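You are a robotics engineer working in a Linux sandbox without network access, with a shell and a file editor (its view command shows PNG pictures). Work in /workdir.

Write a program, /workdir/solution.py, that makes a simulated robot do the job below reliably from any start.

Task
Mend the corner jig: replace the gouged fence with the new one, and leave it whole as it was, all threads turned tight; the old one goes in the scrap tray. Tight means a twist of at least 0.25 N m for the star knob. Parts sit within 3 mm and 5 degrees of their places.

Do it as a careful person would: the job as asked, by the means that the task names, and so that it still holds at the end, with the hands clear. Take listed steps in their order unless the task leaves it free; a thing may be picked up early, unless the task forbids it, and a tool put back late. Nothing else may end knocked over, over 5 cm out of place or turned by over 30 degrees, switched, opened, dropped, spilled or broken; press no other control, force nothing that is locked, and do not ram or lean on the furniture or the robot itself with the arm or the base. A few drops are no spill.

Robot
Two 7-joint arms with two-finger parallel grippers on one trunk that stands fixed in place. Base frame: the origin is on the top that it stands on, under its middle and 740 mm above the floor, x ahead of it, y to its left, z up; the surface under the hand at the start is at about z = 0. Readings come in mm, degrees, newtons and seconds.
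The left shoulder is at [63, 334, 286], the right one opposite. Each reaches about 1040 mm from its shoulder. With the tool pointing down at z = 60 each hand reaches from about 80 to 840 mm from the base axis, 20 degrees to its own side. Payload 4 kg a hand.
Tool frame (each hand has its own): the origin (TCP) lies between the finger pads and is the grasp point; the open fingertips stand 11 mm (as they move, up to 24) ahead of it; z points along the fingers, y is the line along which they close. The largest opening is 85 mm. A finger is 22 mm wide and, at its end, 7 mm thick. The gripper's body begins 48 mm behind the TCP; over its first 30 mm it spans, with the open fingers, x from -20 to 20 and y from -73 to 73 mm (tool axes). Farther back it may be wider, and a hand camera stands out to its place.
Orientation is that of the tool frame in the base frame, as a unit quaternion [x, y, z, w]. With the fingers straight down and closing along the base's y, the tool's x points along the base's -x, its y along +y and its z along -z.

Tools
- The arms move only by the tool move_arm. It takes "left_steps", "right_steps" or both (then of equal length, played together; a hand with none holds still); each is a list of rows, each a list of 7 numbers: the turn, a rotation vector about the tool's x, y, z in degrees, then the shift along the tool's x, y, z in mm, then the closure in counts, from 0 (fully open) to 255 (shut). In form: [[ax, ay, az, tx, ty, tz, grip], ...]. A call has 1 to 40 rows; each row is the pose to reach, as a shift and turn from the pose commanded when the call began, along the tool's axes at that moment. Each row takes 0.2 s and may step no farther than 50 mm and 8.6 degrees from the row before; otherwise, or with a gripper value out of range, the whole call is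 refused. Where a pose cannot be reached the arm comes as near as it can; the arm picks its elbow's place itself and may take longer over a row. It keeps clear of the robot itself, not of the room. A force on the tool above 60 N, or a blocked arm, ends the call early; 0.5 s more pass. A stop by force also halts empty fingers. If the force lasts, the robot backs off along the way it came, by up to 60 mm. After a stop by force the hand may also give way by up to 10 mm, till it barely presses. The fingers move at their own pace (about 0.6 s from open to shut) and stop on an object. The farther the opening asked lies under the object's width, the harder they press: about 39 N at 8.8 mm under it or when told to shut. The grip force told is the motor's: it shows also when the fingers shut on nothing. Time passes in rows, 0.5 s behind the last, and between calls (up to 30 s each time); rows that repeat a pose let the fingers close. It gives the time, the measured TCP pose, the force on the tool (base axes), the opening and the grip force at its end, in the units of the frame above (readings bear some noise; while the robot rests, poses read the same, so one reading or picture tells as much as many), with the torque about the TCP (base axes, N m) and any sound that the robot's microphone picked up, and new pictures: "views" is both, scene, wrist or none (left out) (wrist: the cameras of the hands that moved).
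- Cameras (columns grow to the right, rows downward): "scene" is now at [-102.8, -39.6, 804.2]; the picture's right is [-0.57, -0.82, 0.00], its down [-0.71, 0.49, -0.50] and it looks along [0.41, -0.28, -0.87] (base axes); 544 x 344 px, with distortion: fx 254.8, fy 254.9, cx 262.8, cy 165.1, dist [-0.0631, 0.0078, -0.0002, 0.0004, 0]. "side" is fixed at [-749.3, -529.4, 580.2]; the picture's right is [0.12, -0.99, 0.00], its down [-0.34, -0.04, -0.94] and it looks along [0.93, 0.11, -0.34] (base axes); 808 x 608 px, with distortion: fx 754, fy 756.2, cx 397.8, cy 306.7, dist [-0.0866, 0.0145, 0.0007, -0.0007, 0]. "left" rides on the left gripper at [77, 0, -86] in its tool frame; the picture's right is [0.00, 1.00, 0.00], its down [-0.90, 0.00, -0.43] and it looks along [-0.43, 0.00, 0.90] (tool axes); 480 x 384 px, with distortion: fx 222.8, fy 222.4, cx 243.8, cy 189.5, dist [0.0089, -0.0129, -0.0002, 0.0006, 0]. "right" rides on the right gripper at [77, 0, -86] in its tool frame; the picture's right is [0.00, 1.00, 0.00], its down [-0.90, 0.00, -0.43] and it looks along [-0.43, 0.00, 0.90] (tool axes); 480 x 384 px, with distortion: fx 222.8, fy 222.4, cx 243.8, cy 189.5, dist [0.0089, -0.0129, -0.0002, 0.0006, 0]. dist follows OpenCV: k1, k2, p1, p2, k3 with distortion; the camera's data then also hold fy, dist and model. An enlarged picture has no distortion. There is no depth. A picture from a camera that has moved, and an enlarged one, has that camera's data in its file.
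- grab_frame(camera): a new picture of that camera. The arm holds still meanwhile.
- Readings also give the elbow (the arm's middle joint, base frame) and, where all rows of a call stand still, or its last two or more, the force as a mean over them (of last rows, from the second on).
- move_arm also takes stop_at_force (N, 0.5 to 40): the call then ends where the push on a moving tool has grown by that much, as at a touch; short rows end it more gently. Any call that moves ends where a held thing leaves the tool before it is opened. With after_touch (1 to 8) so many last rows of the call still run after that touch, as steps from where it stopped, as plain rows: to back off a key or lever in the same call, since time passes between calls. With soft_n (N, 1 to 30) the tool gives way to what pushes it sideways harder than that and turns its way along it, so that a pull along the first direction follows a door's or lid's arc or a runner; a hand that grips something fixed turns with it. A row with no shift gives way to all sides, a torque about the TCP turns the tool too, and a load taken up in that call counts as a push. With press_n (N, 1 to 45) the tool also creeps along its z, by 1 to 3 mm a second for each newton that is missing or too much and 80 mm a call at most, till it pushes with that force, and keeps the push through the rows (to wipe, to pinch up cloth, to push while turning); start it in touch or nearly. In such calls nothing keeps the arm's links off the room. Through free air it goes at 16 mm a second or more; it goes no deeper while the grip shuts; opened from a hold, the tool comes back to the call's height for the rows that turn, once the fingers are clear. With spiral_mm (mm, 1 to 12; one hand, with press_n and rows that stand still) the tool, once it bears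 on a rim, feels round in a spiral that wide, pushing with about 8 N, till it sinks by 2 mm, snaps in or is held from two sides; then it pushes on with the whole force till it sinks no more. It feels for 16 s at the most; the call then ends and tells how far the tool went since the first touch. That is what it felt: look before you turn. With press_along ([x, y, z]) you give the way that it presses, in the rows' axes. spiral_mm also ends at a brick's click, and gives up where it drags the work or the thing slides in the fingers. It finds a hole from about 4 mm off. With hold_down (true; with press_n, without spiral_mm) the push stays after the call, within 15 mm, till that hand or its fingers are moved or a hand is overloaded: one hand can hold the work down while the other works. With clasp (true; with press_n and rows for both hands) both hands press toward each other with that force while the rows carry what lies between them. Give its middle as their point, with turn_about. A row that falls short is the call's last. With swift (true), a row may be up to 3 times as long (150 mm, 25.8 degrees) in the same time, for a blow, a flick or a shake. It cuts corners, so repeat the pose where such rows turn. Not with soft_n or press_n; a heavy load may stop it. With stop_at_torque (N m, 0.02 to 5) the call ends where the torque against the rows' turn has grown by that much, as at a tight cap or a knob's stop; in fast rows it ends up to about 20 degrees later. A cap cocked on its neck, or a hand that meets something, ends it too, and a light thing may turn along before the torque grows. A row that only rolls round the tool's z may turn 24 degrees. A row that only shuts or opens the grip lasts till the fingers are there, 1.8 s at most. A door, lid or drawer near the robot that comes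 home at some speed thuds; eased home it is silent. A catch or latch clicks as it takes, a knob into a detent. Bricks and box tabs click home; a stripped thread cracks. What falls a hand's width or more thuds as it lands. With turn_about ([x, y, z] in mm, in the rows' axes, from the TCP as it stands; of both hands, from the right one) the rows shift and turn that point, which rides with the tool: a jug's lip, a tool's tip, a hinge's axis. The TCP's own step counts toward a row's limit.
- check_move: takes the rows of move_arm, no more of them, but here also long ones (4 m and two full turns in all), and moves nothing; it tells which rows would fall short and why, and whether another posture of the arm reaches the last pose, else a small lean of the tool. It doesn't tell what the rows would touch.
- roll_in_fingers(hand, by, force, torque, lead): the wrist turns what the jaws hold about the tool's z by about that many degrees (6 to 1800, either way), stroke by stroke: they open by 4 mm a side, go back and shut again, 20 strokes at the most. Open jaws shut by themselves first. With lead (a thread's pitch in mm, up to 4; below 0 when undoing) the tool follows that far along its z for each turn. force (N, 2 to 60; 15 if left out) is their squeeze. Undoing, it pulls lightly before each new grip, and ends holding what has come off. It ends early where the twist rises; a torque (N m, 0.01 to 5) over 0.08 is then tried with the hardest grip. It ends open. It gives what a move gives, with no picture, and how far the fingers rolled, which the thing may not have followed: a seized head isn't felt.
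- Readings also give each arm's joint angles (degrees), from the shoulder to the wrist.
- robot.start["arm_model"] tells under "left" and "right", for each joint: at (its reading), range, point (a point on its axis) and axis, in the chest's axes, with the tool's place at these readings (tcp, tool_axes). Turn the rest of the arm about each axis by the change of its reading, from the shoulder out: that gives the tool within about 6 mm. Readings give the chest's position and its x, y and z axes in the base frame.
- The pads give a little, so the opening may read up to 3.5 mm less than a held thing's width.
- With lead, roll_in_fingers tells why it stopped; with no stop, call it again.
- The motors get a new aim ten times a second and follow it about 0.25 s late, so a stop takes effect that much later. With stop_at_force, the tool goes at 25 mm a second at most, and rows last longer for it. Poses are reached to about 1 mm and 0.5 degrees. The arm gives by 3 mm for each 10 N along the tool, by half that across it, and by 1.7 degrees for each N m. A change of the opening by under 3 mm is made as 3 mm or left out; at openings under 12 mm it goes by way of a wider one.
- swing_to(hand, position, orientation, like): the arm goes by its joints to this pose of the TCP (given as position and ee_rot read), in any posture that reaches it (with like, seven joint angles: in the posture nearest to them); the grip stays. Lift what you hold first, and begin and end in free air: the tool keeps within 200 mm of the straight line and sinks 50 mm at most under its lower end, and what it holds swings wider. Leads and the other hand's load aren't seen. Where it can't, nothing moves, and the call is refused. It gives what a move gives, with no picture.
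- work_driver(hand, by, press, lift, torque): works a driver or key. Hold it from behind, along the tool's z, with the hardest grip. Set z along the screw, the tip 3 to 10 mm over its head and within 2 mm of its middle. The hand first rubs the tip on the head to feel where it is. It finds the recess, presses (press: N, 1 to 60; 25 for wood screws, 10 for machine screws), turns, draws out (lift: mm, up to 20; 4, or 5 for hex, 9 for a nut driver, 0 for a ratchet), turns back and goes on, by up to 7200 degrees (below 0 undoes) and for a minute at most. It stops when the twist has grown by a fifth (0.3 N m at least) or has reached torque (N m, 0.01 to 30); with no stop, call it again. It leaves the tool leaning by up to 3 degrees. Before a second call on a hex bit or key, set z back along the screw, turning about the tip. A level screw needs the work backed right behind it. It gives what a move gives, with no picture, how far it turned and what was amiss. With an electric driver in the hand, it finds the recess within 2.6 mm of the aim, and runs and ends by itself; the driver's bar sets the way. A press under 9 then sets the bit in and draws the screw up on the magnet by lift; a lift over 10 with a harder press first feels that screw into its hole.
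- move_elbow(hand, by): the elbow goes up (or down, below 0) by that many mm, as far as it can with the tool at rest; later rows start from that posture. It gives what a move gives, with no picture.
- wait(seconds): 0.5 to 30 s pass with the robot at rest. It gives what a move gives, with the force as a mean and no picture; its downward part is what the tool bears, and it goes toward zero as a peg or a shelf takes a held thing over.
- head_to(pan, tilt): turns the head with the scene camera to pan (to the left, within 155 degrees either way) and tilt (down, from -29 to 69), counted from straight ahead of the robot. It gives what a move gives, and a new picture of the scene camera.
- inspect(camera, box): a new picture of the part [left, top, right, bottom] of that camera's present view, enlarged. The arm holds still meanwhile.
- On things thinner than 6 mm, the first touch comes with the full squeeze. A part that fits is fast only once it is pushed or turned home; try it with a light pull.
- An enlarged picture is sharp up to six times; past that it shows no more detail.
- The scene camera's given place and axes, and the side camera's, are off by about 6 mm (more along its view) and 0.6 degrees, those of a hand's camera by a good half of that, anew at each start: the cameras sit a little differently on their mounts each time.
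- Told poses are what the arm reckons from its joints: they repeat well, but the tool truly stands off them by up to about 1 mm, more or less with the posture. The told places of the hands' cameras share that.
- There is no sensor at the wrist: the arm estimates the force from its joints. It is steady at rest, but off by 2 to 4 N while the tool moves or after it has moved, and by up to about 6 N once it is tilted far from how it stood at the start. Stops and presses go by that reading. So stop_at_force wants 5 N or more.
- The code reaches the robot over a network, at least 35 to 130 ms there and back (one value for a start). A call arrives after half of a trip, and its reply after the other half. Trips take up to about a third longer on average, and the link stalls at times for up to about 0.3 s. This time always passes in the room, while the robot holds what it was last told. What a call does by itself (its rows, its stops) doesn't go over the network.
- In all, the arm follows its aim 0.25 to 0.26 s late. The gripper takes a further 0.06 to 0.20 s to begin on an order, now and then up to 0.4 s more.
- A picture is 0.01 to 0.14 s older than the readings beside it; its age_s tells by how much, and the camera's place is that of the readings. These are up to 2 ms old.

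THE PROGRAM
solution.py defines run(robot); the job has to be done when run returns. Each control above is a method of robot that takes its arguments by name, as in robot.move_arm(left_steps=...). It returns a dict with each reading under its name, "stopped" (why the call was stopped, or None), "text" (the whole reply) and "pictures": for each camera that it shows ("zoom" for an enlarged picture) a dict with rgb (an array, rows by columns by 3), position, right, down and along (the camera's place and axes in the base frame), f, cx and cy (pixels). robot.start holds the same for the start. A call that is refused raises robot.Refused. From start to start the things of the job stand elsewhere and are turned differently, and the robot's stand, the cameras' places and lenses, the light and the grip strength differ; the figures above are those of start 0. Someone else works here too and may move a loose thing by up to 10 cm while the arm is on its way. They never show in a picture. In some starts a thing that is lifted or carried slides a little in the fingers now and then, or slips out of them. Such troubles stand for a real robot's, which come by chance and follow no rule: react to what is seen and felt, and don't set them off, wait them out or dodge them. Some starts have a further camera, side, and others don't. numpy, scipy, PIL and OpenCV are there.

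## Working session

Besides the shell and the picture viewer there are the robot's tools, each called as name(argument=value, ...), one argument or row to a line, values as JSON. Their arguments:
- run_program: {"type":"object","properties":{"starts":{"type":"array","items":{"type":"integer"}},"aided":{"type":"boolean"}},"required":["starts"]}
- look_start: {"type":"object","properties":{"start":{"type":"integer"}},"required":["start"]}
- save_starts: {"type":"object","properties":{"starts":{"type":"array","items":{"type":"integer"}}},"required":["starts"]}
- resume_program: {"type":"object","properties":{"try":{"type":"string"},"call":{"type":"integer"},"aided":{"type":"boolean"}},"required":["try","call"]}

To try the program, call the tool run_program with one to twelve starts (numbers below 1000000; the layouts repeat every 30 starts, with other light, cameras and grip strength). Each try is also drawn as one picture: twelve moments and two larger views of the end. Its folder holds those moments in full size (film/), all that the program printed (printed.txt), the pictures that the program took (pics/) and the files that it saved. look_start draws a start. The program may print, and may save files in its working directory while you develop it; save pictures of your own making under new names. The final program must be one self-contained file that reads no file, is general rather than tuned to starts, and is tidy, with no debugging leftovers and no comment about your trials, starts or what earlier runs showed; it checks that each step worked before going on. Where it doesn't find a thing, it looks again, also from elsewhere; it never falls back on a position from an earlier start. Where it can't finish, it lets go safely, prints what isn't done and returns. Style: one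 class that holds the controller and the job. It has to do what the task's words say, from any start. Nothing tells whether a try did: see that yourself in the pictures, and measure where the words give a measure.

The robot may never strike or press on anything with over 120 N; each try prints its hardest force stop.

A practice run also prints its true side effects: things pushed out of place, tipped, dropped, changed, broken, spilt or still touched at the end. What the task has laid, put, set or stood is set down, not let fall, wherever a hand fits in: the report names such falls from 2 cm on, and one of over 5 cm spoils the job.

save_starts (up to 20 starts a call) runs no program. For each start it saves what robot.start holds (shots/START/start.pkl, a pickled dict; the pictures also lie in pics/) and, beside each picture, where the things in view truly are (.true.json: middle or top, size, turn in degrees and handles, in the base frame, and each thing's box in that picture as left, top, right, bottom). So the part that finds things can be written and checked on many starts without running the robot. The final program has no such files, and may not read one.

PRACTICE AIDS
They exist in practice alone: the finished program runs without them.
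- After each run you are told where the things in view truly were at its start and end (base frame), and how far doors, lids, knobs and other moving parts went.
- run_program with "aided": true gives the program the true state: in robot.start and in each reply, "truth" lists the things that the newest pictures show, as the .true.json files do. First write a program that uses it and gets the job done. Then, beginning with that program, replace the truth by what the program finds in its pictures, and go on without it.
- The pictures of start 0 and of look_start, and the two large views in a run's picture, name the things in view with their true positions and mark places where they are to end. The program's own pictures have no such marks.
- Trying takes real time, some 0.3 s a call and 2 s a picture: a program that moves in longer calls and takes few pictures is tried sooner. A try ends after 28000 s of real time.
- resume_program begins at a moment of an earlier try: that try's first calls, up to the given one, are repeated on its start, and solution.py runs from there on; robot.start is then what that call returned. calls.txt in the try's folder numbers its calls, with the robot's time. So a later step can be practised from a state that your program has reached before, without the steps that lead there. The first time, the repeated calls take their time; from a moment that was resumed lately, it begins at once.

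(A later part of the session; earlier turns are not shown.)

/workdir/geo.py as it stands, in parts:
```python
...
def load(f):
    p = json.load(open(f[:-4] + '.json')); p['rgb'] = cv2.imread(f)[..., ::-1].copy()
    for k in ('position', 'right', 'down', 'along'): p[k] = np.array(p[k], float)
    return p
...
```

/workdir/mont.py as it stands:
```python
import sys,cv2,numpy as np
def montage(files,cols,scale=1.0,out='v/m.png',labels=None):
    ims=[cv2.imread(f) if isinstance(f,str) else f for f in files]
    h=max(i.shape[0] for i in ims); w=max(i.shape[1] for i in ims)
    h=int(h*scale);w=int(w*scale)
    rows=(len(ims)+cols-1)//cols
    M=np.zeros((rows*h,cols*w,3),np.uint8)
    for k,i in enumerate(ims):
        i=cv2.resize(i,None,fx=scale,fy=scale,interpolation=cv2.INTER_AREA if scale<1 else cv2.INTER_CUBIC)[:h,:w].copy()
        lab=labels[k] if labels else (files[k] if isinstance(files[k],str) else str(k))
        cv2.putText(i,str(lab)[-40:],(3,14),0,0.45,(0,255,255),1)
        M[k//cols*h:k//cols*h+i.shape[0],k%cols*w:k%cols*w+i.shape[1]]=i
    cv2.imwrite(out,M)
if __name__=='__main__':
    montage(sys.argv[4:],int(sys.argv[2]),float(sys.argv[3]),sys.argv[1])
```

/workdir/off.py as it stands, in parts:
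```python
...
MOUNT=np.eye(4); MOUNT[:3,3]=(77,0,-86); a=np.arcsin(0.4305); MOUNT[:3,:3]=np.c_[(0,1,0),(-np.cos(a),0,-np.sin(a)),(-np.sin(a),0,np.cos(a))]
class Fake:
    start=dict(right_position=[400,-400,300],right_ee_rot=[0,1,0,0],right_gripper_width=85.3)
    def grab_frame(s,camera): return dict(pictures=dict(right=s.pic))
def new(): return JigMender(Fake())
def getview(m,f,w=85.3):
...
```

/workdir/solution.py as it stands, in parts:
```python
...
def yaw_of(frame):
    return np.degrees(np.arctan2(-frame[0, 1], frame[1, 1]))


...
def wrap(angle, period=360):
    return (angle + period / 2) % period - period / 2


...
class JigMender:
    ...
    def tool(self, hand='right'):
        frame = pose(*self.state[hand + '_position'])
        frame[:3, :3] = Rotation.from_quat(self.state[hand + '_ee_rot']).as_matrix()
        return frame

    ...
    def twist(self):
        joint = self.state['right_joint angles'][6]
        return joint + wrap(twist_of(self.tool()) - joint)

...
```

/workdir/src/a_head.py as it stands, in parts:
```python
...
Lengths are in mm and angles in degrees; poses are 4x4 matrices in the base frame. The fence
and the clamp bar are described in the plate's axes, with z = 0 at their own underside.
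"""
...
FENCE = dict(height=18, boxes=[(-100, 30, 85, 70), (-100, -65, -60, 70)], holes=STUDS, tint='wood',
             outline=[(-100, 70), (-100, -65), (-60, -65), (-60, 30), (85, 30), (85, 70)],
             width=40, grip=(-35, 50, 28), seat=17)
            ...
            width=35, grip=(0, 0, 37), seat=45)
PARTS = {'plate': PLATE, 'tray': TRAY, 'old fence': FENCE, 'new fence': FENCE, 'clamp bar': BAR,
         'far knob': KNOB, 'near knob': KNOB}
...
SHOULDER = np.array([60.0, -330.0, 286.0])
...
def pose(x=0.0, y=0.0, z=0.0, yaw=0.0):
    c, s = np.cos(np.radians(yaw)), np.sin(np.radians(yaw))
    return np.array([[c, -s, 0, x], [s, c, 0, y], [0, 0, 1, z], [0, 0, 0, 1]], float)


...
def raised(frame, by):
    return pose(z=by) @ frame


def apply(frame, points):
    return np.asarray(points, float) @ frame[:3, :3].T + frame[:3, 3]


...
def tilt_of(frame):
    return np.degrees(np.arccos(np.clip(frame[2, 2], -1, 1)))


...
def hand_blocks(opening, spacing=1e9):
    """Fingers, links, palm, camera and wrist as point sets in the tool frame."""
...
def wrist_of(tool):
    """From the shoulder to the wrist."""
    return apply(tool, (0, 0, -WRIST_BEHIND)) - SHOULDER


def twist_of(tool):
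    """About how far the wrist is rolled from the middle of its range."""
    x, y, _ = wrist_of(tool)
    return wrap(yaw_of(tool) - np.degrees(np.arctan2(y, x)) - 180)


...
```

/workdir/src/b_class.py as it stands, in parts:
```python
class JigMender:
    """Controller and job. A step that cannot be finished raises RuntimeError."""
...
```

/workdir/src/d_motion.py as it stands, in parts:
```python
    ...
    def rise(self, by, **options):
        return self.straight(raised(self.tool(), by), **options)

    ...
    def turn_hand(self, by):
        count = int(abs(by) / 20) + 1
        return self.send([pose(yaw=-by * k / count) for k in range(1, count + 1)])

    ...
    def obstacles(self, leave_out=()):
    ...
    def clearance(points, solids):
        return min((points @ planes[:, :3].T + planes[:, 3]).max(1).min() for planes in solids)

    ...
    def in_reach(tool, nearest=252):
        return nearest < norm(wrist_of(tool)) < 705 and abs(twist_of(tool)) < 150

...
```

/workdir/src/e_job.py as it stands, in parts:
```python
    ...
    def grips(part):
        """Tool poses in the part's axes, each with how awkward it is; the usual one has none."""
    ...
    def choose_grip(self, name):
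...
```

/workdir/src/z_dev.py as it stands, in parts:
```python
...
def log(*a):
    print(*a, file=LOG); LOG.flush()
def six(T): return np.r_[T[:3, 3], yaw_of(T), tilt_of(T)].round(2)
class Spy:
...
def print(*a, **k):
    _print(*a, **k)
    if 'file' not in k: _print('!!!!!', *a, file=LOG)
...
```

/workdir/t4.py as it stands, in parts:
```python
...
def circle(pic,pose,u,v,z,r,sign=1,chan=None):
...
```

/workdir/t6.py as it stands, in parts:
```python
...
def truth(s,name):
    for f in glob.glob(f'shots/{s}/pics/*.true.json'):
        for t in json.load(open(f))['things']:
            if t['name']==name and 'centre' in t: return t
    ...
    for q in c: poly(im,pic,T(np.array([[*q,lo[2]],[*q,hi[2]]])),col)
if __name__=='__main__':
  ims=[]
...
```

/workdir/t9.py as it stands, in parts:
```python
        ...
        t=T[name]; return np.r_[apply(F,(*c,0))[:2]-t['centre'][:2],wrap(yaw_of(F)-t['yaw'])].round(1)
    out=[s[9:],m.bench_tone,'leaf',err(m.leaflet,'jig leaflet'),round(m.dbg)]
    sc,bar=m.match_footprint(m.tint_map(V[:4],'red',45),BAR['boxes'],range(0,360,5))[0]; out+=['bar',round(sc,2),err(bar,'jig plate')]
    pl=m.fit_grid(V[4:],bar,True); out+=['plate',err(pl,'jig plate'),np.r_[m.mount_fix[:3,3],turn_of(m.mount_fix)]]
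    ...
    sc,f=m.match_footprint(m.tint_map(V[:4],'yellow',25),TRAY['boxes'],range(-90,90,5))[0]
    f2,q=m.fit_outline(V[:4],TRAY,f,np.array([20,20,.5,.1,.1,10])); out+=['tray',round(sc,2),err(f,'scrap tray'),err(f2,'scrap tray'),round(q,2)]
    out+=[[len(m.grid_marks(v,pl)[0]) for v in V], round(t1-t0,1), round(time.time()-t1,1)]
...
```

View /workdir/runs/013_start9/film.png

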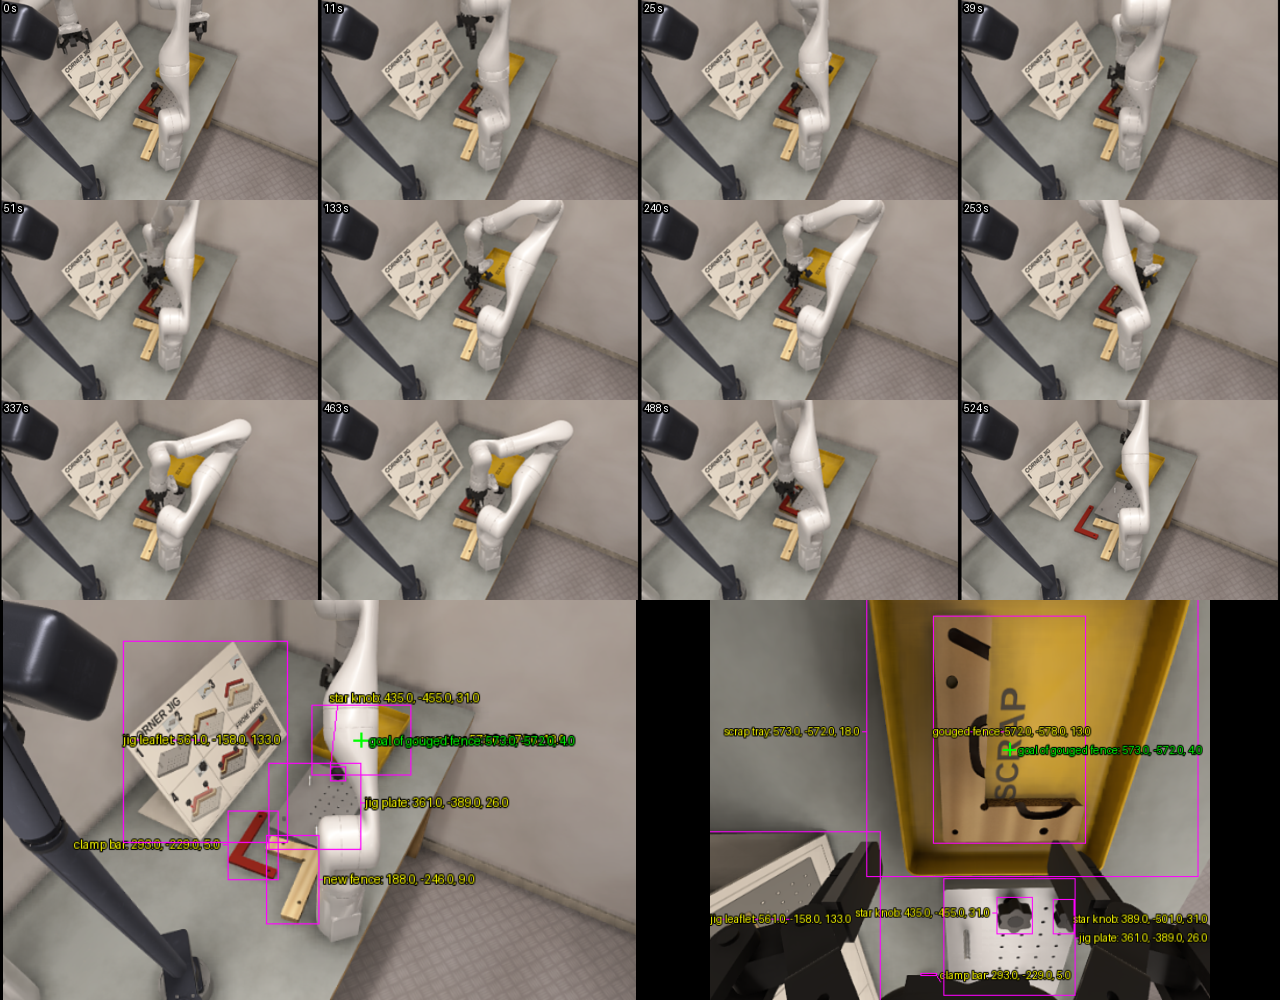

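```bash
cd /workdir && cat > lay.py <<'E'
from off import *
def truth(s):
    T={}
    for f in glob.glob(f'shots/{s}/pics/*.true.json'):
        for t in json.load(open(f))['things']:
            if 'centre' in t: T.setdefault(t['name'],t)
    return T
def frames(s):
    T=truth(s); at={}
    P=T['jig plate']; at['plate']=pose(*P['centre'][:2],0,P['yaw'])
    at['tray']=at['plate']@pose(280,20) if 'scrap tray' not in T else pose(*T['scrap tray']['centre'][:2],0,T['scrap tray']['yaw'])
    if 'new fence' in T:
        F=T['new fence']; at['new fence']=pose(*F['centre'][:2],0,F['yaw'])@pose(7.5,-2.5)
    L=T.get('jig leaflet'); 
    return at, pose(*L['centre'][:2],0,L['yaw'])
def top(at,leaf,label='',extra=()):
    S=0.36; im=np.full((360,330,3),255,np.uint8)
    px=lambda p:np.int32(np.c_[(np.atleast_2d(p)[:,0]+100)*S,(200-np.atleast_2d(p)[:,1])*S])
    cv2.circle(im,tuple(px(SHOULDER)[0]),int(50*S),(0,0,0),-1); cv2.circle(im,tuple(px(SHOULDER)[0]),int(245*S),(200,200,200),1)
    cv2.rectangle(im,tuple(px([-110,-35])[0]),tuple(px([75,35])[0]),(0,0,0),-1)
    cv2.polylines(im,[px(apply(leaf,[(-210,-96,0),(210,-96,0),(210,96,0),(-210,96,0)]))],True,(255,0,0))
    cv2.polylines(im,[px(apply(at['plate'],[(-600,-214,0),(600,-214,0)]))],False,(0,0,0))
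    for n,T in at.items():
        for u0,v0,u1,v1 in PARTS[n]['boxes']:
            cv2.fillPoly(im,[px(apply(T,[(u0,v0,0),(u1,v0,0),(u1,v1,0),(u0,v1,0)]))],{'plate':(150,150,150),'tray':(0,200,230),'clamp bar':(0,0,200),'new fence':(90,160,220)}.get(n,(50,50,50)))
    for T in extra:
        cv2.polylines(im,[px(apply(T,[(0,-30,20),(0,30,20)])),px(apply(T,[(0,0,20),(0,0,-300)]))],False,(0,150,0),2)
    cv2.putText(im,label,(3,350),0,0.5,(0,0,0))
    return im
if __name__=='__main__':
    ims=[]
    for s in range(30):
        at,leaf=frames(s); m=new(); m.at=at; m.leaflet=leaf
        try:
            g=m.choose_grip('new fence'); ex=[at['new fence']@g]; lab=f'lean {180-tilt_of(g):.0f}'
        except Exception as e: ex=[]; lab='NONE '+type(e).__name__
        ims.append(top(at,leaf,f'{s} {lab}',ex)[:,:])
    montage(ims,6,0.8,'v/lay.png',labels=['']*30)
E
python3 - <<'E'
s=open('/workdir/off.py').read()
s=s.replace("right_gripper_width=85.3)\n    def grab","right_gripper_width=85.3,pictures=dict(right=dict(position=(np.array([[-1,0,0,400],[0,1,0,-400],[0,0,-1,300],[0,0,0,1.]])@MOUNT)[:3,3],**dict(zip(('right','down','along'),(np.diag([-1,1,-1.])@MOUNT[:3,:3]).T)))))\n    def grab")
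s=s.replace("def new(): return JigMender(Fake())","JigMender.note=lambda *a:None\ndef new(): return JigMender(Fake())")
open('/workdir/off.py','w').write(s)
E
python3 lay.py
```

```text
(no output)
```

View /workdir/v/lay.png

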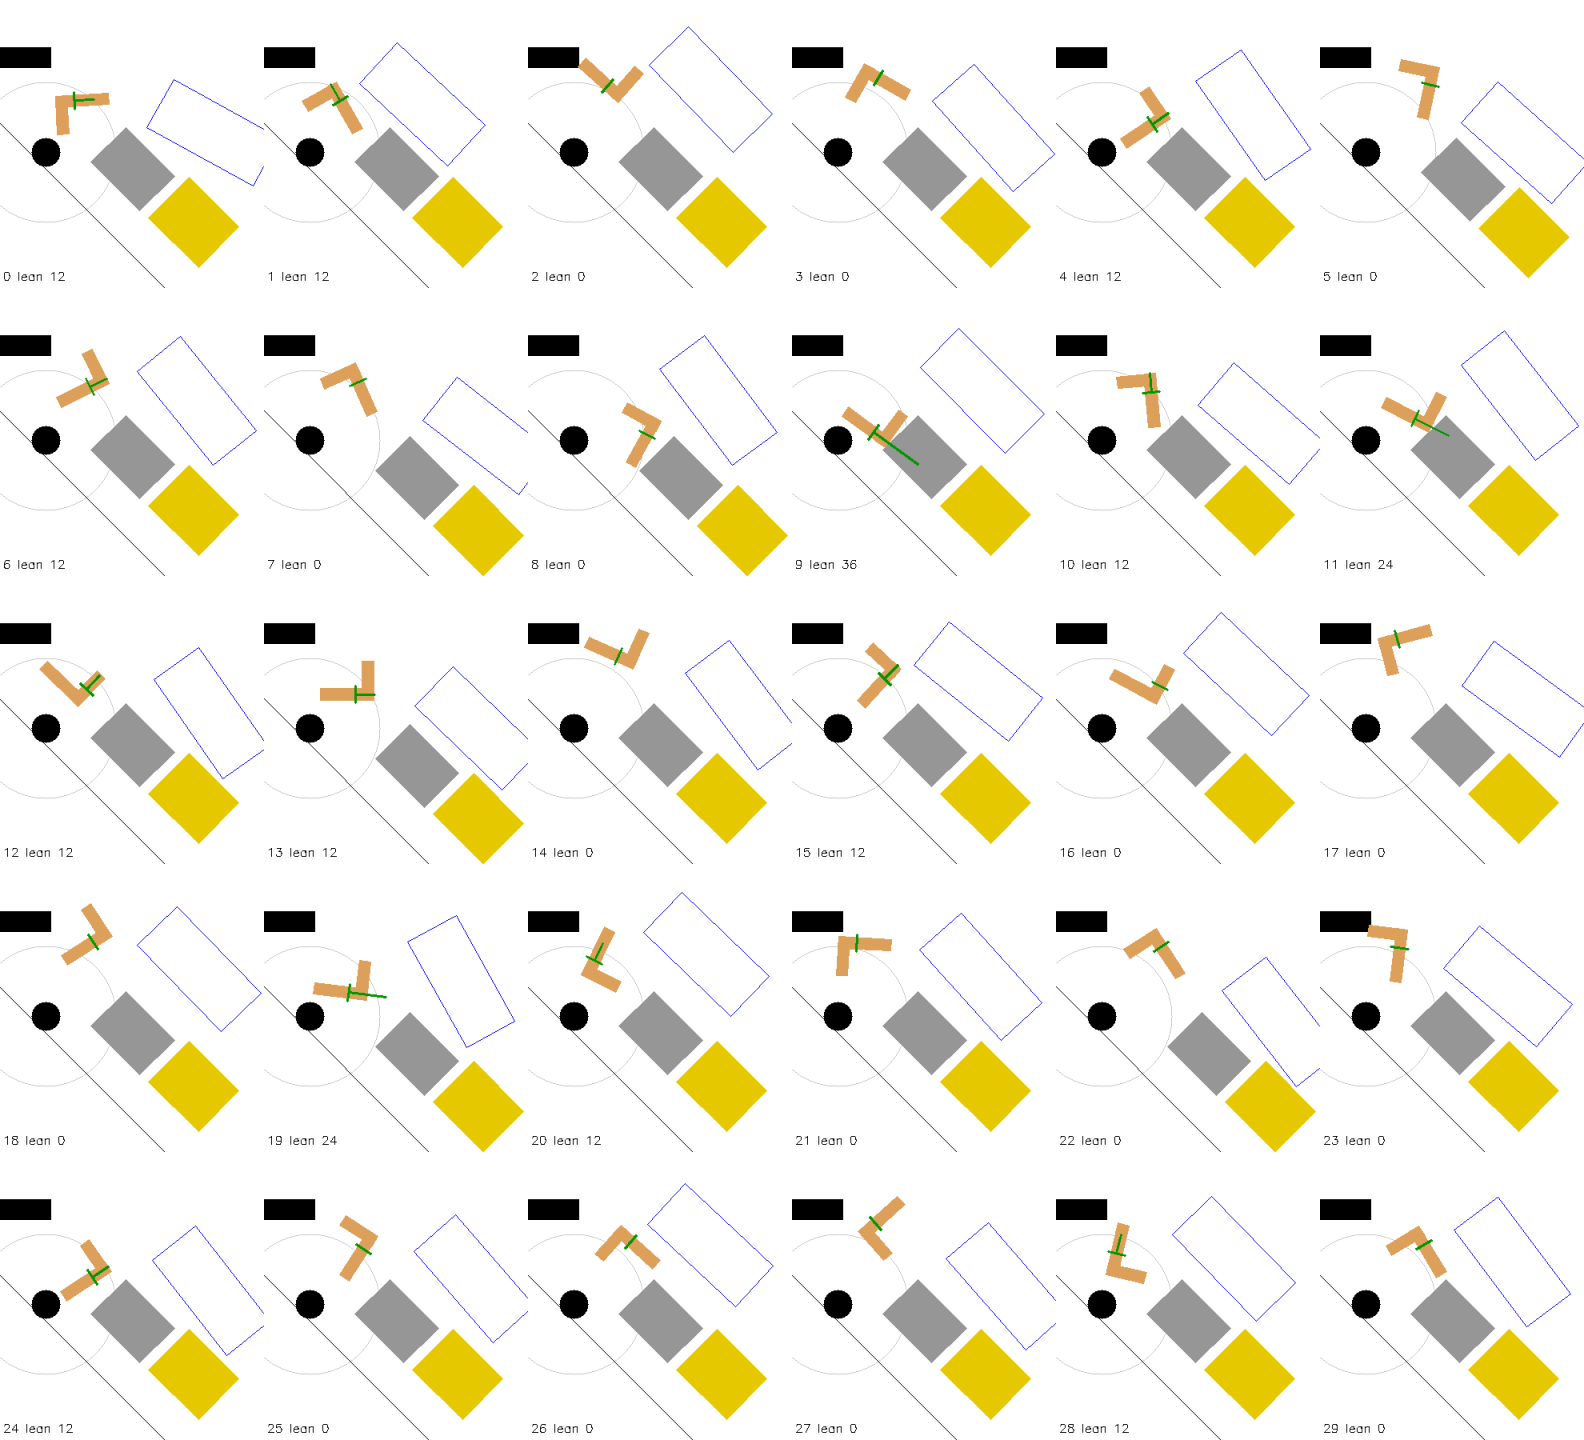

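```bash
cd /workdir && cat > t20.py <<'E'
from lay import *
def restore(run,n):
    m=new(); m.__dict__.update(pickle.load(open(f'runs/{run}/state_{n:03d}.pkl','rb'))); m.bench=np.load(f'runs/{run}/bench.npy'); return m
if __name__=='__main__':
    m=restore('013_start9',89)
    for n,T in m.at.items(): print(n,six(T))
    print(six(m.leaflet))
    part=FENCE; solids=m.obstacles(leave_out=['new fence'])
    hand=np.concatenate(hand_blocks(part['width']+20,18))
    for c,g in m.grips(part):
        t=m.at['new fence']@g
        if m.in_reach(t):
            print(round(c),six(g),'wrist',[norm(wrist_of(raised(t,l))).round() for l in (0,60)],'tw',twist_of(t).round(),[ (round(m.clearance(apply(raised(t,l),hand),solids),1),int(np.argmin([m.clearance(apply(raised(t,l),hand),[s]) for s in solids]))) for l in (0,60)])
E
ls runs/013_start9/state*; python3 t20.py | head -70
```

```text
runs/013_start9/state_000.pkl
runs/013_start9/state_001.pkl
runs/013_start9/state_010.pkl
runs/013_start9/state_020.pkl
runs/013_start9/state_043.pkl
runs/013_start9/state_061.pkl
runs/013_start9/state_075.pkl
runs/013_start9/state_089.pkl
clamp bar [ 300.74 -250.03    0.    -40.05    0.  ]
tray [ 577.56 -571.96   -0.    -44.68    0.  ]
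new fence [ 181.6  -238.61    0.    144.3     0.  ]
plate [ 360.92 -389.08    0.    -44.29    0.  ]
old fence [ 575.89 -584.71    4.    -44.72    0.  ]
far knob [ 390.06 -501.02   17.     15.36    0.  ]
near knob [ 435.28 -454.42   17.     75.55    0.  ]
[ 561.3  -156.14    0.    -44.      0.  ]
74 [-49.11  50.    29.88  -0.   144.  ] wrist [np.float64(292.0), np.float64(297.0)] tw -19.0 [(np.float64(2.2), 9), (np.float64(39.8), 9)]
85 [-80.   -11.99  29.76  90.   168.  ] wrist [np.float64(259.0), np.float64(276.0)] tw 30.0 [(np.float64(-3.7), 7), (np.float64(23.3), 9)]
88 [-51.97  50.    28.75  -0.   135.  ] wrist [np.float64(332.0), np.float64(331.0)] tw -17.0 [(np.float64(-5.9), 7), (np.float64(27.8), 9)]
88 [-80.    -1.76  30.4   90.   156.  ] wrist [np.float64(301.0), np.float64(313.0)] tw 25.0 [(np.float64(-3.7), 7), (np.float64(22.4), 9)]
89 [-34.11  50.    29.88  -0.   144.  ] wrist [np.float64(278.0), np.float64(283.0)] tw -20.0 [(np.float64(-0.2), 9), (np.float64(33.5), 0)]
100 [-80.   -26.99  29.76  90.   168.  ] wrist [np.float64(272.0), np.float64(288.0)] tw 28.0 [(np.float64(-1.4), 7), (np.float64(36.0), 9)]
102 [-36.97  50.    28.75  -0.   135.  ] wrist [np.float64(318.0), np.float64(317.0)] tw -18.0 [(np.float64(-5.9), 7), (np.float64(19.1), 9)]
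103 [-80.   -16.76  30.4   90.   156.  ] wrist [np.float64(315.0), np.float64(326.0)] tw 24.0 [(np.float64(-2.4), 7), (np.float64(25.4), 9)]
104 [-19.11  50.    29.88  -0.   144.  ] wrist [np.float64(264.0), np.float64(270.0)] tw -21.0 [(np.float64(-0.7), 9), (np.float64(24.0), 0)]
106 [-80.    -6.11  29.88  90.   144.  ] wrist [np.float64(356.0), np.float64(360.0)] tw 21.0 [(np.float64(-3.6), 7), (np.float64(23.4), 9)]
115 [-80.   -41.99  29.76  90.   168.  ] wrist [np.float64(285.0), np.float64(301.0)] tw 27.0 [(np.float64(0.8), 7), (np.float64(50.9), 9)]
118 [-21.97  50.    28.75  -0.   135.  ] wrist [np.float64(304.0), np.float64(302.0)] tw -18.0 [(np.float64(-5.9), 7), (np.float64(19.1), 9)]
118 [-80.   -31.76  30.4   90.   156.  ] wrist [np.float64(329.0), np.float64(339.0)] tw 22.0 [(np.float64(-0.2), 7), (np.float64(37.7), 9)]
120 [-80.    -8.97  28.75  90.   135.  ] wrist [np.float64(395.0), np.float64(394.0)] tw 19.0 [(np.float64(-3.5), 7), (np.float64(23.5), 9)]
121 [-80.   -21.11  29.88  90.   144.  ] wrist [np.float64(370.0), np.float64(374.0)] tw 20.0 [(np.float64(-1.3), 7), (np.float64(28.8), 9)]
132 [ -6.97  50.    28.75  -0.   135.  ] wrist [np.float64(290.0), np.float64(288.0)] tw -19.0 [(np.float64(-5.9), 7), (np.float64(15.6), 0)]
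133 [-80.   -46.76  30.4   90.   156.  ] wrist [np.float64(343.0), np.float64(353.0)] tw 22.0 [(np.float64(1.1), 7), (np.float64(51.4), 7)]
134 [-80.   -23.97  28.75  90.   135.  ] wrist [np.float64(410.0), np.float64(408.0)] tw 18.0 [(np.float64(-1.3), 7), (np.float64(31.0), 9)]
136 [-80.   -36.11  29.88  90.   144.  ] wrist [np.float64(384.0), np.float64(388.0)] tw 19.0 [(np.float64(0.0), 7), (np.float64(39.7), 9)]
148 [  8.03  50.    28.75  -0.   135.  ] wrist [np.float64(276.0), np.float64(274.0)] tw -20.0 [(np.float64(-5.9), 7), (np.float64(10.4), 0)]
150 [-80.   -38.97  28.75  90.   135.  ] wrist [np.float64(424.0), np.float64(423.0)] tw 17.0 [(np.float64(0.8), 7), (np.float64(41.4), 9)]
151 [-80.   -51.11  29.88  90.   144.  ] wrist [np.float64(398.0), np.float64(402.0)] tw 18.0 [(np.float64(2.3), 7), (np.float64(50.9), 7)]
162 [ 23.03  50.    28.75  -0.   135.  ] wrist [np.float64(262.0), np.float64(260.0)] tw -22.0 [(np.float64(0.9), 0), (np.float64(0.9), 0)]
162 [ 56.97  50.    28.75 180.   135.  ] wrist [np.float64(252.0), np.float64(250.0)] tw 22.0 [(np.float64(-6.9), 0), (np.float64(-6.9), 0)]
164 [-80.   -53.97  28.75  90.   135.  ] wrist [np.float64(438.0), np.float64(437.0)] tw 17.0 [(np.float64(2.4), 7), (np.float64(35.2), 3)]
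178 [ 71.97  50.    28.75 180.   135.  ] wrist [np.float64(266.0), np.float64(264.0)] tw 21.0 [(np.float64(3.2), 0), (np.float64(3.2), 0)]
```

```bash
cd /workdir && cat > exp.sh <<'E'
#!/bin/bash
cd /workdir; cat src/[a-z]_*.py $1 > solution.py; python3 -m py_compile solution.py
E
chmod +x exp.sh
cat >> src/z_dev.py <<'E'
def restored(robot, run, n):
    m = JigMender.__new__(JigMender); spy = Spy(robot); spy.m = m; m.robot = spy; m.state = robot.start
    m.__dict__.update(pickle.load(open(f'/workdir/runs/{run}/state_{n:03d}.pkl', 'rb')))
    m.bench = np.load(f'/workdir/runs/{run}/bench.npy')
    m.map_xy = np.stack(np.meshgrid(np.arange(-60, 900, 3.0), np.arange(-880, 200, 3.0)), -1)
    return m
E
cat > e1.py <<'E'
def run(robot):
    m = restored(robot, '013_start0', 179); m.opening = 50; m.held = None
    def rows(by, n, grip, z=0): return [[0,0,by*k/n,0,0,z*k/n,grip] for k in range(1,n+1)]
    def go(r, **o):
        m.state = m.robot.move_arm(right_steps=r, **o); log('     T', m.state['right_torque'], 'twist', round(twist_of(m.tool()))); return m.state['stopped']
    O=106
    go(rows(twist_of(m.tool())-m.twist()+(m.twist()-75), 5, O))
    total=0
    for k in range(20):
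        y0=yaw_of(m.tool())
        go(rows(0,1,255))
        st=go(rows(120,8,255), stop_at_torque=0.4)
        d=-wrap(yaw_of(m.tool())-y0); total+=d; log('total', total)
        go(rows(0,1,O)+rows(-d,5,O,1.0 if k%3==2 else 0))
        if st: break
    m.state=m.robot.roll_in_fingers(hand='right', by=90, lead=1, force=30, torque=0.5); log(m.state['text'][:900])
    d=-wrap(yaw_of(m.tool())-y0); log('final', d)
    go(rows(0,1,O)+rows(-d+120+(total+d+30)%60-30,6,O))
    total=0
    for k in range(22):
        z0=m.tool()[2,3]
        go(rows(0,1,255)+rows(-120,6,255)+[[0,0,-120,0,0,-3,255]]*2)
        total+=120; log('total', total, 'rise', m.tool()[2,3]-z0)
        if m.tool()[2,3]-z0>2.2: break
        go([[0,0,0,0,0,2.67,255],[0,0,0,0,0,2.67,O]]+[[0,0,24*j,0,0,2.67,O] for j in range(1,6)])
    go([[0,0,0,0,0,-15,255]], stop_at_force=10)
E
ls runs/013_start0/state*; ./exp.sh e1.py; grep -n "" runs/013_start0/calls.txt | sed -n '195,198p' | cut -c1-200
```

```text
runs/013_start0/state_000.pkl
runs/013_start0/state_001.pkl
runs/013_start0/state_010.pkl
runs/013_start0/state_020.pkl
runs/013_start0/state_041.pkl
runs/013_start0/state_061.pkl
runs/013_start0/state_077.pkl
runs/013_start0/state_094.pkl
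runs/013_start0/state_143.pkl
runs/013_start0/state_179.pkl
195:195 667.2 s move_arm
196:196 670.0 s move_arm
197:197 712.3 s roll_in_fingers
198:198 745.1 s roll_in_fingers
```

```bash
cd /workdir && sed -i 's/go(rows(twist_of(m.tool())-m.twist()+(m.twist()-75), 5, O))/go(rows(-60, 3, O))/' e1.py && ./exp.sh e1.py
```

```text
(no output)
```

resume_program(
  try="runs/013_start0",
  call=196,
  aided=true,
)

```text
start 0: the program crashed; ended at 676 s after 4 calls; force stops 0; side effects: fj knob1 is still touched; picture: runs/014_start0/film.png
truly, at the start (base frame, mm): new fence middle [188.0, -196.0, 9.0], turned 3.0 degrees; clamp bar middle [356.0, -367.0, 40.0], turned -45.0 degrees; star knob middle [434.0, -379.0, 59.0], turned -45.0 degrees; star knob middle [278.0, -347.0, 59.0], turned -45.0 degrees; gouged fence middle [358.0, -381.0, 26.0], turned -45.0 degrees; scrap tray top [573.0, -572.0, 4.0], turned -45.0 degrees; jig plate middle [361.0, -388.0, 26.0], turned -45.0 degrees; scrap tray middle [573.0, -572.0, 18.0], turned -45.0 degrees; jig leaflet middle [641.0, -261.0, 133.0], turned -29.0 degrees
truly, at the end (base frame, mm): new fence middle [357.0, -382.0, 26.0], turned -44.0 degrees; clamp bar middle [354.0, -367.0, 40.0], turned -44.0 degrees; star knob middle [389.0, -502.0, 31.0], turned 136.0 degrees; star knob middle [276.0, -349.0, 64.0], turned -104.0 degrees; gouged fence middle [575.0, -581.0, 13.0], turned -45.0 degrees; scrap tray top [573.0, -572.0, 4.0], turned -45.0 degrees; jig plate middle [360.0, -389.0, 26.0], turned -44.0 degrees; jig leaflet middle [641.0, -261.0, 133.0], turned -29.0 degrees; scrap tray middle [573.0, -572.0, 18.0], turned -45.0 degrees
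Traceback (most recent call last):
  File "solution.py", line 1109, in run
    go(rows(0,1,O)+rows(-d,5,O,1.0 if k%3==2 else 0))
    ~~^^^^^^^^^^^^^^^^^^^^^^^^^^^^^^^^^^^^^^^^^^^^^^^
  File "solution.py", line 1100, in go
    m.state = m.robot.move_arm(right_steps=r, **o); log('     T', m.state['right_torque'], 'twist', round(twist_of(m.tool()))); return m.state['stopped']
              ~~~~~~~~~~~~~~~~^^^^^^^^^^^^^^^^^^^^
  File "solution.py", line 1050, in call
    rep = f(**kw); s.n += 1
Refused: row 2 steps farther than a row can; nothing moved
```

```bash
cd /workdir && sed -i 's/rows(-d,5,O/rows(-d,6,O/' e1.py && ./exp.sh e1.py
```

```text
(no output)
```

resume_program(
  try="runs/013_start0",
  call=196,
  aided=true,
)

```text
start 0: the program ran to its end; ended at 875 s after 82 calls; force stops 0; side effects: fj knob1 is still touched; picture: runs/015_start0/film.png
truly, at the start (base frame, mm): new fence middle [188.0, -196.0, 9.0], turned 3.0 degrees; clamp bar middle [356.0, -367.0, 40.0], turned -45.0 degrees; star knob middle [434.0, -379.0, 59.0], turned -45.0 degrees; star knob middle [278.0, -347.0, 59.0], turned -45.0 degrees; gouged fence middle [358.0, -381.0, 26.0], turned -45.0 degrees; scrap tray top [573.0, -572.0, 4.0], turned -45.0 degrees; jig plate middle [361.0, -388.0, 26.0], turned -45.0 degrees; scrap tray middle [573.0, -572.0, 18.0], turned -45.0 degrees; jig leaflet middle [641.0, -261.0, 133.0], turned -29.0 degrees
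truly, at the end (base frame, mm): new fence middle [356.0, -383.0, 26.0], turned -44.0 degrees; clamp bar middle [354.0, -368.0, 40.0], turned -44.0 degrees; star knob middle [389.0, -502.0, 31.0], turned 137.0 degrees; star knob middle [276.0, -351.0, 84.0], turned -34.0 degrees; gouged fence middle [575.0, -581.0, 13.0], turned -45.0 degrees; scrap tray top [573.0, -572.0, 4.0], turned -45.0 degrees; jig plate middle [360.0, -390.0, 26.0], turned -44.0 degrees; jig leaflet middle [641.0, -261.0, 133.0], turned -29.0 degrees; scrap tray middle [573.0, -572.0, 18.0], turned -45.0 degrees
```

```bash
cd /workdir; cat $(ls -d runs/* | tail -1)/log.txt | grep -v 'TRUTH [cgnjs][lloec]' | sed 's/\[(389.0, -502.0, 31.0, 136.0, 0), //' | cut -c1-200 | awk '/^#/{printf "\n%s",$0; next}{printf " | %s",$0}' | sed 's/  */ /g' | awk 'NR<14 || (NR>40 && NR<70) || NR>78'
```

```text
#1 t671 move 3x [ 0. 0. -60. 0. 0. 0. 106.] -> [ 276.3 -349.4 88.2] h-44.3 l0.3 F [-1.7, -1.3, 0.9] w 49.1 J [-58 -95 143 54] | TRUTH star knob (276.0, -349.0, 65.0, 15.0, 0)] | TRUTH jig plate [(360.0, -389.0, 26.0, -44.0, 0)] | TRUTH jig leaflet [(641.0, -261.0, 133.0, -29.0, 0)] | T [0.13, -0.54, -0.07] twist 141
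#2 t673 move 1x [ 0. 0. 0. 0. 0. 0. 255.] -> [ 276.6 -349.8 88.3] h-44.8 l0.4 F [-2.5, -4.0, 1.9] w 34.4 J [-58 -95 143 54] | T [0.23, -0.5, -0.1] twist 140
#3 t676 move 8x [ 0. 0. 120. 0. 0. 0. 255.] {'stop_at_torque': 0.4} -> [ 275.9 -349.6 88. ] h-164.9 l0.1 F [-4.9, -1.8, 2.8] w 34.4 J [-45 -50 144 -25] | TRUTH star knob (276.0, -349.0, 64.0, -105.0, 0)] | T [0.35, -0.24, -0.09] twist 20 | total 120.63458958547466
#4 t679 move 7x [ 0. 0. -120.6 0. 0. 0. 106. ] -> [ 277.6 -349. 88.4] h-43.7 l0.1 F [-0.5, -0.3, 1.8] w 49.6 J [-59 -82 143 65] | T [-0.09, -0.31, -0.05] twist 141
#5 t680 move 1x [ 0. 0. 0. 0. 0. 0. 255.] -> [ 276.8 -350. 88.1] h-43.8 l0.3 F [-1.3, -2.8, 2.1] w 34.9 J [-59 -82 143 65] | TRUTH star knob (276.0, -349.0, 64.0, -104.0, 0)] | T [-0.12, -0.28, -0.01] twist 141
#6 t683 move 8x [ 0. 0. 120. 0. 0. 0. 255.] {'stop_at_torque': 0.4} -> [ 275.8 -349.6 87.9] h-164.3 l0.2 F [-3.9, -3.1, 0.5] w 34.9 J [-41 -44 144 -19] | TRUTH star knob (276.0, -349.0, 64.0, 136.0, 0)] | T [0.22, -0.14, -0.16] twist 21 | total 241.20486534821433
#7 t686 move 7x [ 0. 0. -120.6 0. 0. 0. 106. ] -> [ 277.1 -349.1 88.6] h-43.3 l0.1 F [-0.3, -2.1, 0.9] w 49.6 J [-58 -78 143 69] | T [0.34, -0.18, 0.09] twist 142
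#8 t687 move 1x [ 0. 0. 0. 0. 0. 0. 255.] -> [ 276.9 -349.8 88.8] h-43.4 l0.4 F [-1.3, -4.3, 1.9] w 34.9 J [-58 -78 143 69] | T [0.25, -0.15, 0.07] twist 141
#9 t689 move 8x [ 0. 0. 120. 0. 0. 0. 255.] {'stop_at_torque': 0.4} -> [ 275.8 -349.6 88.5] h-163.4 l0.3 F [-4.6, -1.8, 3.1] w 34.9 J [-38 -40 144 -13] | TRUTH star knob (276.0, -349.0, 63.0, 16.0, 0)] | T [0.0, -0.22, 0.15] twist 22 | total 361.32710740309597
#10 t692 move 7x [ 0. 0. -120.1 0. 0. 1. 106. ] -> [ 277.5 -349.5 87.4] h-43.1 l0.1 F [-1.2, -1.0, -0.1] w 49.6 J [-59 -89 143 60] | T [0.11, -0.35, -0.02] twist 142
#11 t694 move 1x [ 0. 0. 0. 0. 0. 0. 255.] -> [ 276.6 -350. 87.1] h-43.4 l0.1 F [-2.8, -3.0, 0.8] w 34.9 J [-59 -89 143 59] | T [0.1, -0.33, 0.05] twist 142
#12 t696 move 8x [ 0. 0. 120. 0. 0. 0. 255.] {'stop_at_torque': 0.4} -> [ 275.9 -349.9 87.2] h-163.4 l0.2 F [-3.8, -1.4, 1.0] w 34.9 J [-43 -47 144 -21] | TRUTH star knob (276.0, -349.0, 63.0, -103.0, 0)] | T [0.1, -0.14, 0.1] twist 22 | total 481.70474089598315
#40 t757 move 7x [ 0. 0. -120.4 0. 0. 0. 106. ] -> [ 277. -349.5 84.3] h-39.8 l0.0 F [-1.2, -1.3, 0.1] w 49.6 J [-58 -81 143 68] | T [0.04, -0.3, -0.11] twist 145
#41 t758 move 1x [ 0. 0. 0. 0. 0. 0. 255.] -> [ 276.3 -350.3 84.3] h-40.1 l0.3 F [-2.1, -3.5, 0.6] w 34.9 J [-58 -81 143 68] | TRUTH star knob (276.0, -350.0, 59.0, -100.0, 0)] | T [0.13, -0.28, -0.1] twist 145
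#42 t761 move 8x [ 0. 0. 120. 0. 0. 0. 255.] {'stop_at_torque': 0.4} -> [ 275.4 -350. 84.2] h-160.2 l0.0 F [-5.6, -3.7, 1.7] w 34.9 J [-38 -40 144 -13] | TRUTH star knob (276.0, -350.0, 59.0, 140.0, 0)] | T [0.0, -0.2, 0.03] twist 25 | total 1684.8191998938119
#43 t764 move 7x [ 0. 0. -120.4 0. 0. 0. 106. ] -> [ 276.8 -349.4 83.8] h-39.6 l0.0 F [0.0, -1.6, 0.5] w 49.6 J [-58 -76 144 72] | T [0.25, -0.15, -0.04] twist 145
#44 t766 move 1x [ 0. 0. 0. 0. 0. 0. 255.] -> [ 276.1 -350.3 85. ] h-39.7 l0.3 F [-0.9, -3.6, 4.8] w 34.9 J [-58 -76 144 73] | T [0.31, -0.1, -0.05] twist 145
#45 t768 move 8x [ 0. 0. 120. 0. 0. 0. 255.] {'stop_at_torque': 0.4} -> [ 275.9 -350.5 84.9] h-89.2 l0.2 F [-1.9, -1.4, 6.3] w 34.4 J [-50 -57 144 41] stopped in row 5 (right hand): the to | TRUTH star knob (276.0, -350.0, 59.0, 91.0, 0)] | T [0.47, -0.21, -0.31] twist 96 | total 1734.3851809468742
#46 t770 move 7x [ 0. 0. -49.6 0. 0. 1. 106. ] -> [ 276. -350.6 83.7] h-38.9 l0.1 F [-1.0, -1.2, 0.2] w 49.6 J [-56 -71 144 78] | T [0.15, -0.23, -0.07] twist 147
#47 t782 roll {'by': 90, 'lead': 1, 'force': 30, 'torque': 0.5} -> [ 276.1 -350.5 83.9] h-40.2 l0.2 F [0.2, -0.7, 1.5] w 55.6 J [-56 -70 144 77] the twist at the wrist rose to the torque asked fo | TRUTH star knob (276.0, -350.0, 59.0, 79.0, 0)] | time: 782.0 | left_position: [210.1, 190.3, 479.4] | left_ee_rot: [0.0, 1.0, 0.0, 0.0] | left_wrist_force: [0.5, -0.3, -1.3] | left_mean force: [0.46, -0.32, -1.35] | left_torque: [0.01, 0.12, 0.13] | left_gripper_width: 85.3 | left_finger_force: 0.0 | left_joint angles: [36.6, -13.0, -4.0, 85.7, -0.9, 107.2, 139.3] | left_elbow: [-13.1, 391.0, 695.8] | right_position: [276.1, -350.5, 83.9] | right_ee_rot: [0.344, 0.939, -0.001, 0.001] | right_wrist_force: [0.2, -0.7, 1.5] | right_mean force: [0.2, -0.7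, 1.44] | right_torque: [0.15, -0.05, 0.01] | right_gripper_width: 55.6 | right_finger_force: 0.1 | right_joint angles: [-55.7, 35.0, -70.1, 143.8, 59.0, 39.2, 77.1] | right_elbow: [185.0, -529.9, 634.0] | chest position: [0.0, 0.2, 285.9] | chest axes: [[1.0, 0.0, 0.0], [0.0, 1.0, 0.0], [0.0, 0.0, 1.0]] | head pan, tilt: [-34.7, 60.0] | fingers rolled: 1.0 | strokes: 2 | stopped: the twist at the wrist rose to the torque asked for | final 0.616795282059968
#48 t784 move 7x [ 0. 0. 114.4 0. 0. 0. 106. ] -> [ 275.6 -350.5 83.7] h-154.9 l0.0 F [-0.3, -0.3, 1.2] w 49.6 J [-20 -17 145 15] | T [0.05, -0.22, -0.14] twist 31
#49 t787 move 9x [ 0 0 -120 0 0 -3 255] -> [ 275.4 -350.8 84.5] h-34.6 l0.2 F [-2.4, -0.2, -5.4] w 36.3 J [-58 -76 144 78] | TRUTH star knob (275.0, -350.0, 59.0, -160.0, 0)] | T [0.23, -0.18, -0.05] twist 151 | total 120 rise 0.7999999999999972
#50 t790 move 7x [ 0. 0. 120. 0. 0. 2.7 106. ] -> [ 276. -350.8 84.5] h-154.9 l0.4 F [-0.1, -0.2, 0.5] w 49.6 J [-13 -10 145 21] | T [0.11, -0.11, -0.01] twist 30
#51 t792 move 9x [ 0 0 -120 0 0 -3 255] -> [ 274.9 -350.8 85.2] h-34.6 l0.2 F [-5.1, 0.1, -6.1] w 35.3 J [-59 -84 144 71] | TRUTH star knob [(389.0, -502.0, 31.0, 137.0, 0), (275.0, -351.0, 59.0, -36.0, 0)] | TRUTH jig plate [(360.0, -390.0, 26.0, -44.0, 0)] | T [0.2, -0.34, -0.19] twist 151 | total 240 rise 0.7000000000000028
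#52 t795 move 7x [ 0. 0. 120. 0. 0. 2.7 106. ] -> [ 276.5 -350.3 84.6] h-155.0 l0.2 F [0.5, -0.6, 1.8] w 49.6 J [-11 -7 145 24] | T [-0.02, -0.05, -0.19] twist 30
#53 t798 move 9x [ 0 0 -120 0 0 -3 255] -> [ 274.3 -349.6 84.9] h-34.2 l0.2 F [-5.7, 1.6, -5.4] w 34.9 J [-59 -84 144 72] | TRUTH star knob (276.0, -350.0, 60.0, 86.0, 0)] | TRUTH jig plate [(360.0, -389.0, 26.0, -44.0, 0)] | T [0.2, -0.16, -0.08] twist 151 | total 360 rise 0.30000000000001137
#54 t800 move 7x [ 0. 0. 120. 0. 0. 2.7 106. ] -> [ 276.1 -349.8 84.5] h-155.0 l0.1 F [0.0, 0.0, 0.8] w 49.6 J [-11 -7 145 25] | TRUTH jig plate [(360.0, -390.0, 26.0, -44.0, 0)] | T [-0.08, -0.09, -0.04] twist 30
#55 t803 move 9x [ 0 0 -120 0 0 -3 255] -> [ 275. -350.9 85.2] h-34.8 l0.3 F [-2.9, 0.4, -4.1] w 34.9 J [-59 -83 144 72] | TRUTH star knob [(390.0, -502.0, 31.0, 136.0, 0), (276.0, -351.0, 60.0, -154.0, 0)] | T [0.08, -0.29, -0.11] twist 150 | total 480 rise 0.7000000000000028
#56 t806 move 7x [ 0. 0. 120. 0. 0. 2.7 106. ] -> [ 276. -350.1 85.8] h-155.3 l0.2 F [0.6, -0.3, 1.2] w 49.6 J [-11 -6 145 26] | T [0.03, -0.05, -0.09] twist 30
#57 t809 move 9x [ 0 0 -120 0 0 -3 255] -> [ 275.2 -350.6 85.6] h-34.6 l0.2 F [-1.5, -0.9, -4.2] w 34.9 J [-59 -83 144 73] | TRUTH star knob [(390.0, -502.0, 31.0, 136.0, 0), (276.0, -351.0, 61.0, -34.0, 0)] | T [0.08, -0.13, -0.14] twist 151 | total 600 rise -0.20000000000000284
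#58 t811 move 7x [ 0. 0. 120. 0. 0. 2.7 106. ] -> [ 276.4 -350.2 85.4] h-154.9 l0.2 F [-0.4, -1.4, 0.6] w 49.6 J [-10 -5 145 27] | TRUTH star knob (276.0, -350.0, 61.0, -34.0, 0)] | T [0.14, -0.36, 0.03] twist 31
#59 t814 move 9x [ 0 0 -120 0 0 -3 255] -> [ 274.7 -351.1 85.8] h-34.6 l0.3 F [-4.6, 0.4, -0.7] w 34.9 J [-59 -82 144 73] | TRUTH star knob [(390.0, -502.0, 31.0, 137.0, 0), (275.0, -351.0, 61.0, 86.0, 0)] | T [0.09, -0.05, -0.18] twist 151 | total 720 rise 0.3999999999999915
#60 t817 move 7x [ 0. 0. 120. 0. 0. 2.7 106. ] -> [ 276.2 -350.6 86.2] h-155.0 l0.3 F [0.4, -1.0, 0.5] w 49.6 J [ -9 -4 145 27] | T [0.15, -0.09, -0.22] twist 30
#61 t820 move 9x [ 0 0 -120 0 0 -3 255] -> [ 274.7 -351.1 86.6] h-34.6 l0.3 F [-2.8, -1.4, 0.5] w 34.9 J [-59 -82 144 74] | TRUTH star knob [(390.0, -502.0, 31.0, 137.0, 0), (275.0, -351.0, 62.0, -154.0, 0)] | T [0.25, -0.25, -0.04] twist 151 | total 840 rise 0.3999999999999915
#62 t822 move 7x [ 0. 0. 120. 0. 0. 2.7 106. ] -> [ 276. -350.5 86.7] h-154.9 l0.3 F [-0.4, 0.3, 0.3] w 49.6 J [ -8 -3 145 27] | T [-0.26, -0.19, 0.05] twist 30
#63 t825 move 9x [ 0 0 -120 0 0 -3 255] -> [ 274.7 -351.1 86.5] h-34.4 l0.4 F [-5.6, 1.3, -5.9] w 34.9 J [-60 -81 144 75] | TRUTH star knob [(390.0, -502.0, 31.0, 137.0, 0), (275.0, -351.0, 62.0, -34.0, 0)] | T [0.12, -0.19, -0.06] twist 151 | total 960 rise -0.20000000000000284
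#64 t828 move 7x [ 0. 0. 120. 0. 0. 2.7 106. ] -> [ 276.3 -350.1 86.9] h-155.0 l0.3 F [0.1, -0.4, 0.3] w 49.6 J [ -8 -3 145 27] | T [0.14, -0.19, -0.04] twist 30
#65 t830 move 9x [ 0 0 -120 0 0 -3 255] -> [ 274.6 -350.7 87.2] h-34.9 l0.3 F [-3.2, -0.4, -3.7] w 34.9 J [-59 -81 144 75] | TRUTH star knob [(390.0, -502.0, 31.0, 137.0, 0), (275.0, -351.0, 62.0, 86.0, 0)] | T [0.04, -0.2, -0.21] twist 150 | total 1080 rise 0.29999999999999716
#66 t833 move 7x [ 0. 0. 120. 0. 0. 2.7 106. ] -> [ 276. -350.7 87.2] h-155.0 l0.5 F [-0.5, -1.5, 0.7] w 49.6 J [ -6 -2 145 28] | T [0.04, -0.34, -0.03] twist 30
#67 t836 move 9x [ 0 0 -120 0 0 -3 255] -> [ 275. -350.7 87.6] h-34.8 l0.2 F [-3.1, 0.4, -6.4] w 34.9 J [-59 -80 144 76] | TRUTH star knob (275.0, -351.0, 63.0, -154.0, 0)] | T [0.0, -0.1, -0.14] twist 151 | total 1200 rise 0.3999999999999915
#68 t838 move 7x [ 0. 0. 120. 0. 0. 2.7 106. ] -> [ 276. -350.5 86.6] h-154.9 l0.2 F [-0.7, -0.7, 0.4] w 49.6 J [ -6 0 145 31] | T [0.16, -0.25, -0.12] twist 31
#78 t865 move 7x [ 0. 0. 120. 0. 0. 2.7 106. ] -> [ 276.1 -350.3 88. ] h-155.0 l0.2 F [1.3, -1.2, 0.4] w 49.6 J [-20 -18 144 14] | T [0.09, 0.05, -0.2] twist 30
#79 t868 move 9x [ 0 0 -120 0 0 -3 255] -> [ 274.5 -350.8 88.7] h-34.6 l0.3 F [-2.3, 0.2, -4.7] w 34.9 J [-59 -78 144 78] | TRUTH star knob [(389.0, -502.0, 31.0, 137.0, 0), (275.0, -351.0, 65.0, -154.0, 0)] | T [0.11, 0.04, -0.05] twist 151 | total 1920 rise 0.7000000000000028
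#80 t871 move 7x [ 0. 0. 120. 0. 0. 2.7 106. ] -> [ 276.4 -350.6 89. ] h-155.0 l0.1 F [-1.1, -0.8, -0.1] w 49.6 J [-24 -21 144 13] | T [0.05, -0.32, -0.04] twist 30
#81 t874 move 9x [ 0 0 -120 0 0 -3 255] -> [ 276.6 -350.2 91.6] h-35.0 l0.4 F [-0.6, -0.6, -0.2] w 34.9 J [-60 -84 143 74] | TRUTH star knob [(389.0, -502.0, 31.0, 137.0, 0), (278.0, -350.0, 68.0, -34.0, 0)] | T [0.1, -0.13, -0.04] twist 150 | total 2040 rise 2.5999999999999943
#82 t875 move 1x [ 0 0 0 0 0 -15 255] {'stop_at_force': 10} -> [ 275.5 -351.1 107.5] h-35.1 l0.4 F [-0.3, -0.4, -0.5] w 34.9 J [-63 -88 142 77] | TRUTH star knob [(389.0, -502.0, 31.0, 137.0, 0), (276.0, -351.0, 84.0, -34.0, 0)] | T [0.11, -0.16, -0.11] twist 150
```

```bash
cd /workdir && cat > e2.py <<'E'
def run(robot):
    m = restored(robot, '013_start8', 88); m.opening = 85
    def el(by):
        m.state = m.robot.move_elbow(hand='right', by=by); log('   ', m.state['right_joint angles'], m.state['right_elbow'], m.state['text'][-200:])
    log(m.state['right_joint angles'], m.state['right_elbow'])
    el(200); el(200)
    m.rise(60); log('   ', m.state['right_joint angles'], m.state['right_elbow'])
    m.rise(60); log('   ', m.state['right_joint angles'], m.state['right_elbow'])
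    el(200)
    m.turn_hand(100); log('   ', m.state['right_joint angles'], m.state['right_elbow'])
    el(200)
    m.rise(-120); log('   ', m.state['right_joint angles'], m.state['right_elbow'])
    el(200)
    m.turn_hand(-170); log('   ', m.state['right_joint angles'], m.state['right_elbow'])
    el(200)
    m.rise(120); log('   ', m.state['right_joint angles'], m.state['right_elbow'])
    el(200)
    m.rise(-120); log('   ', m.state['right_joint angles'], m.state['right_elbow'])
    el(200)
E
./exp.sh e2.py
```

```text
(no output)
```

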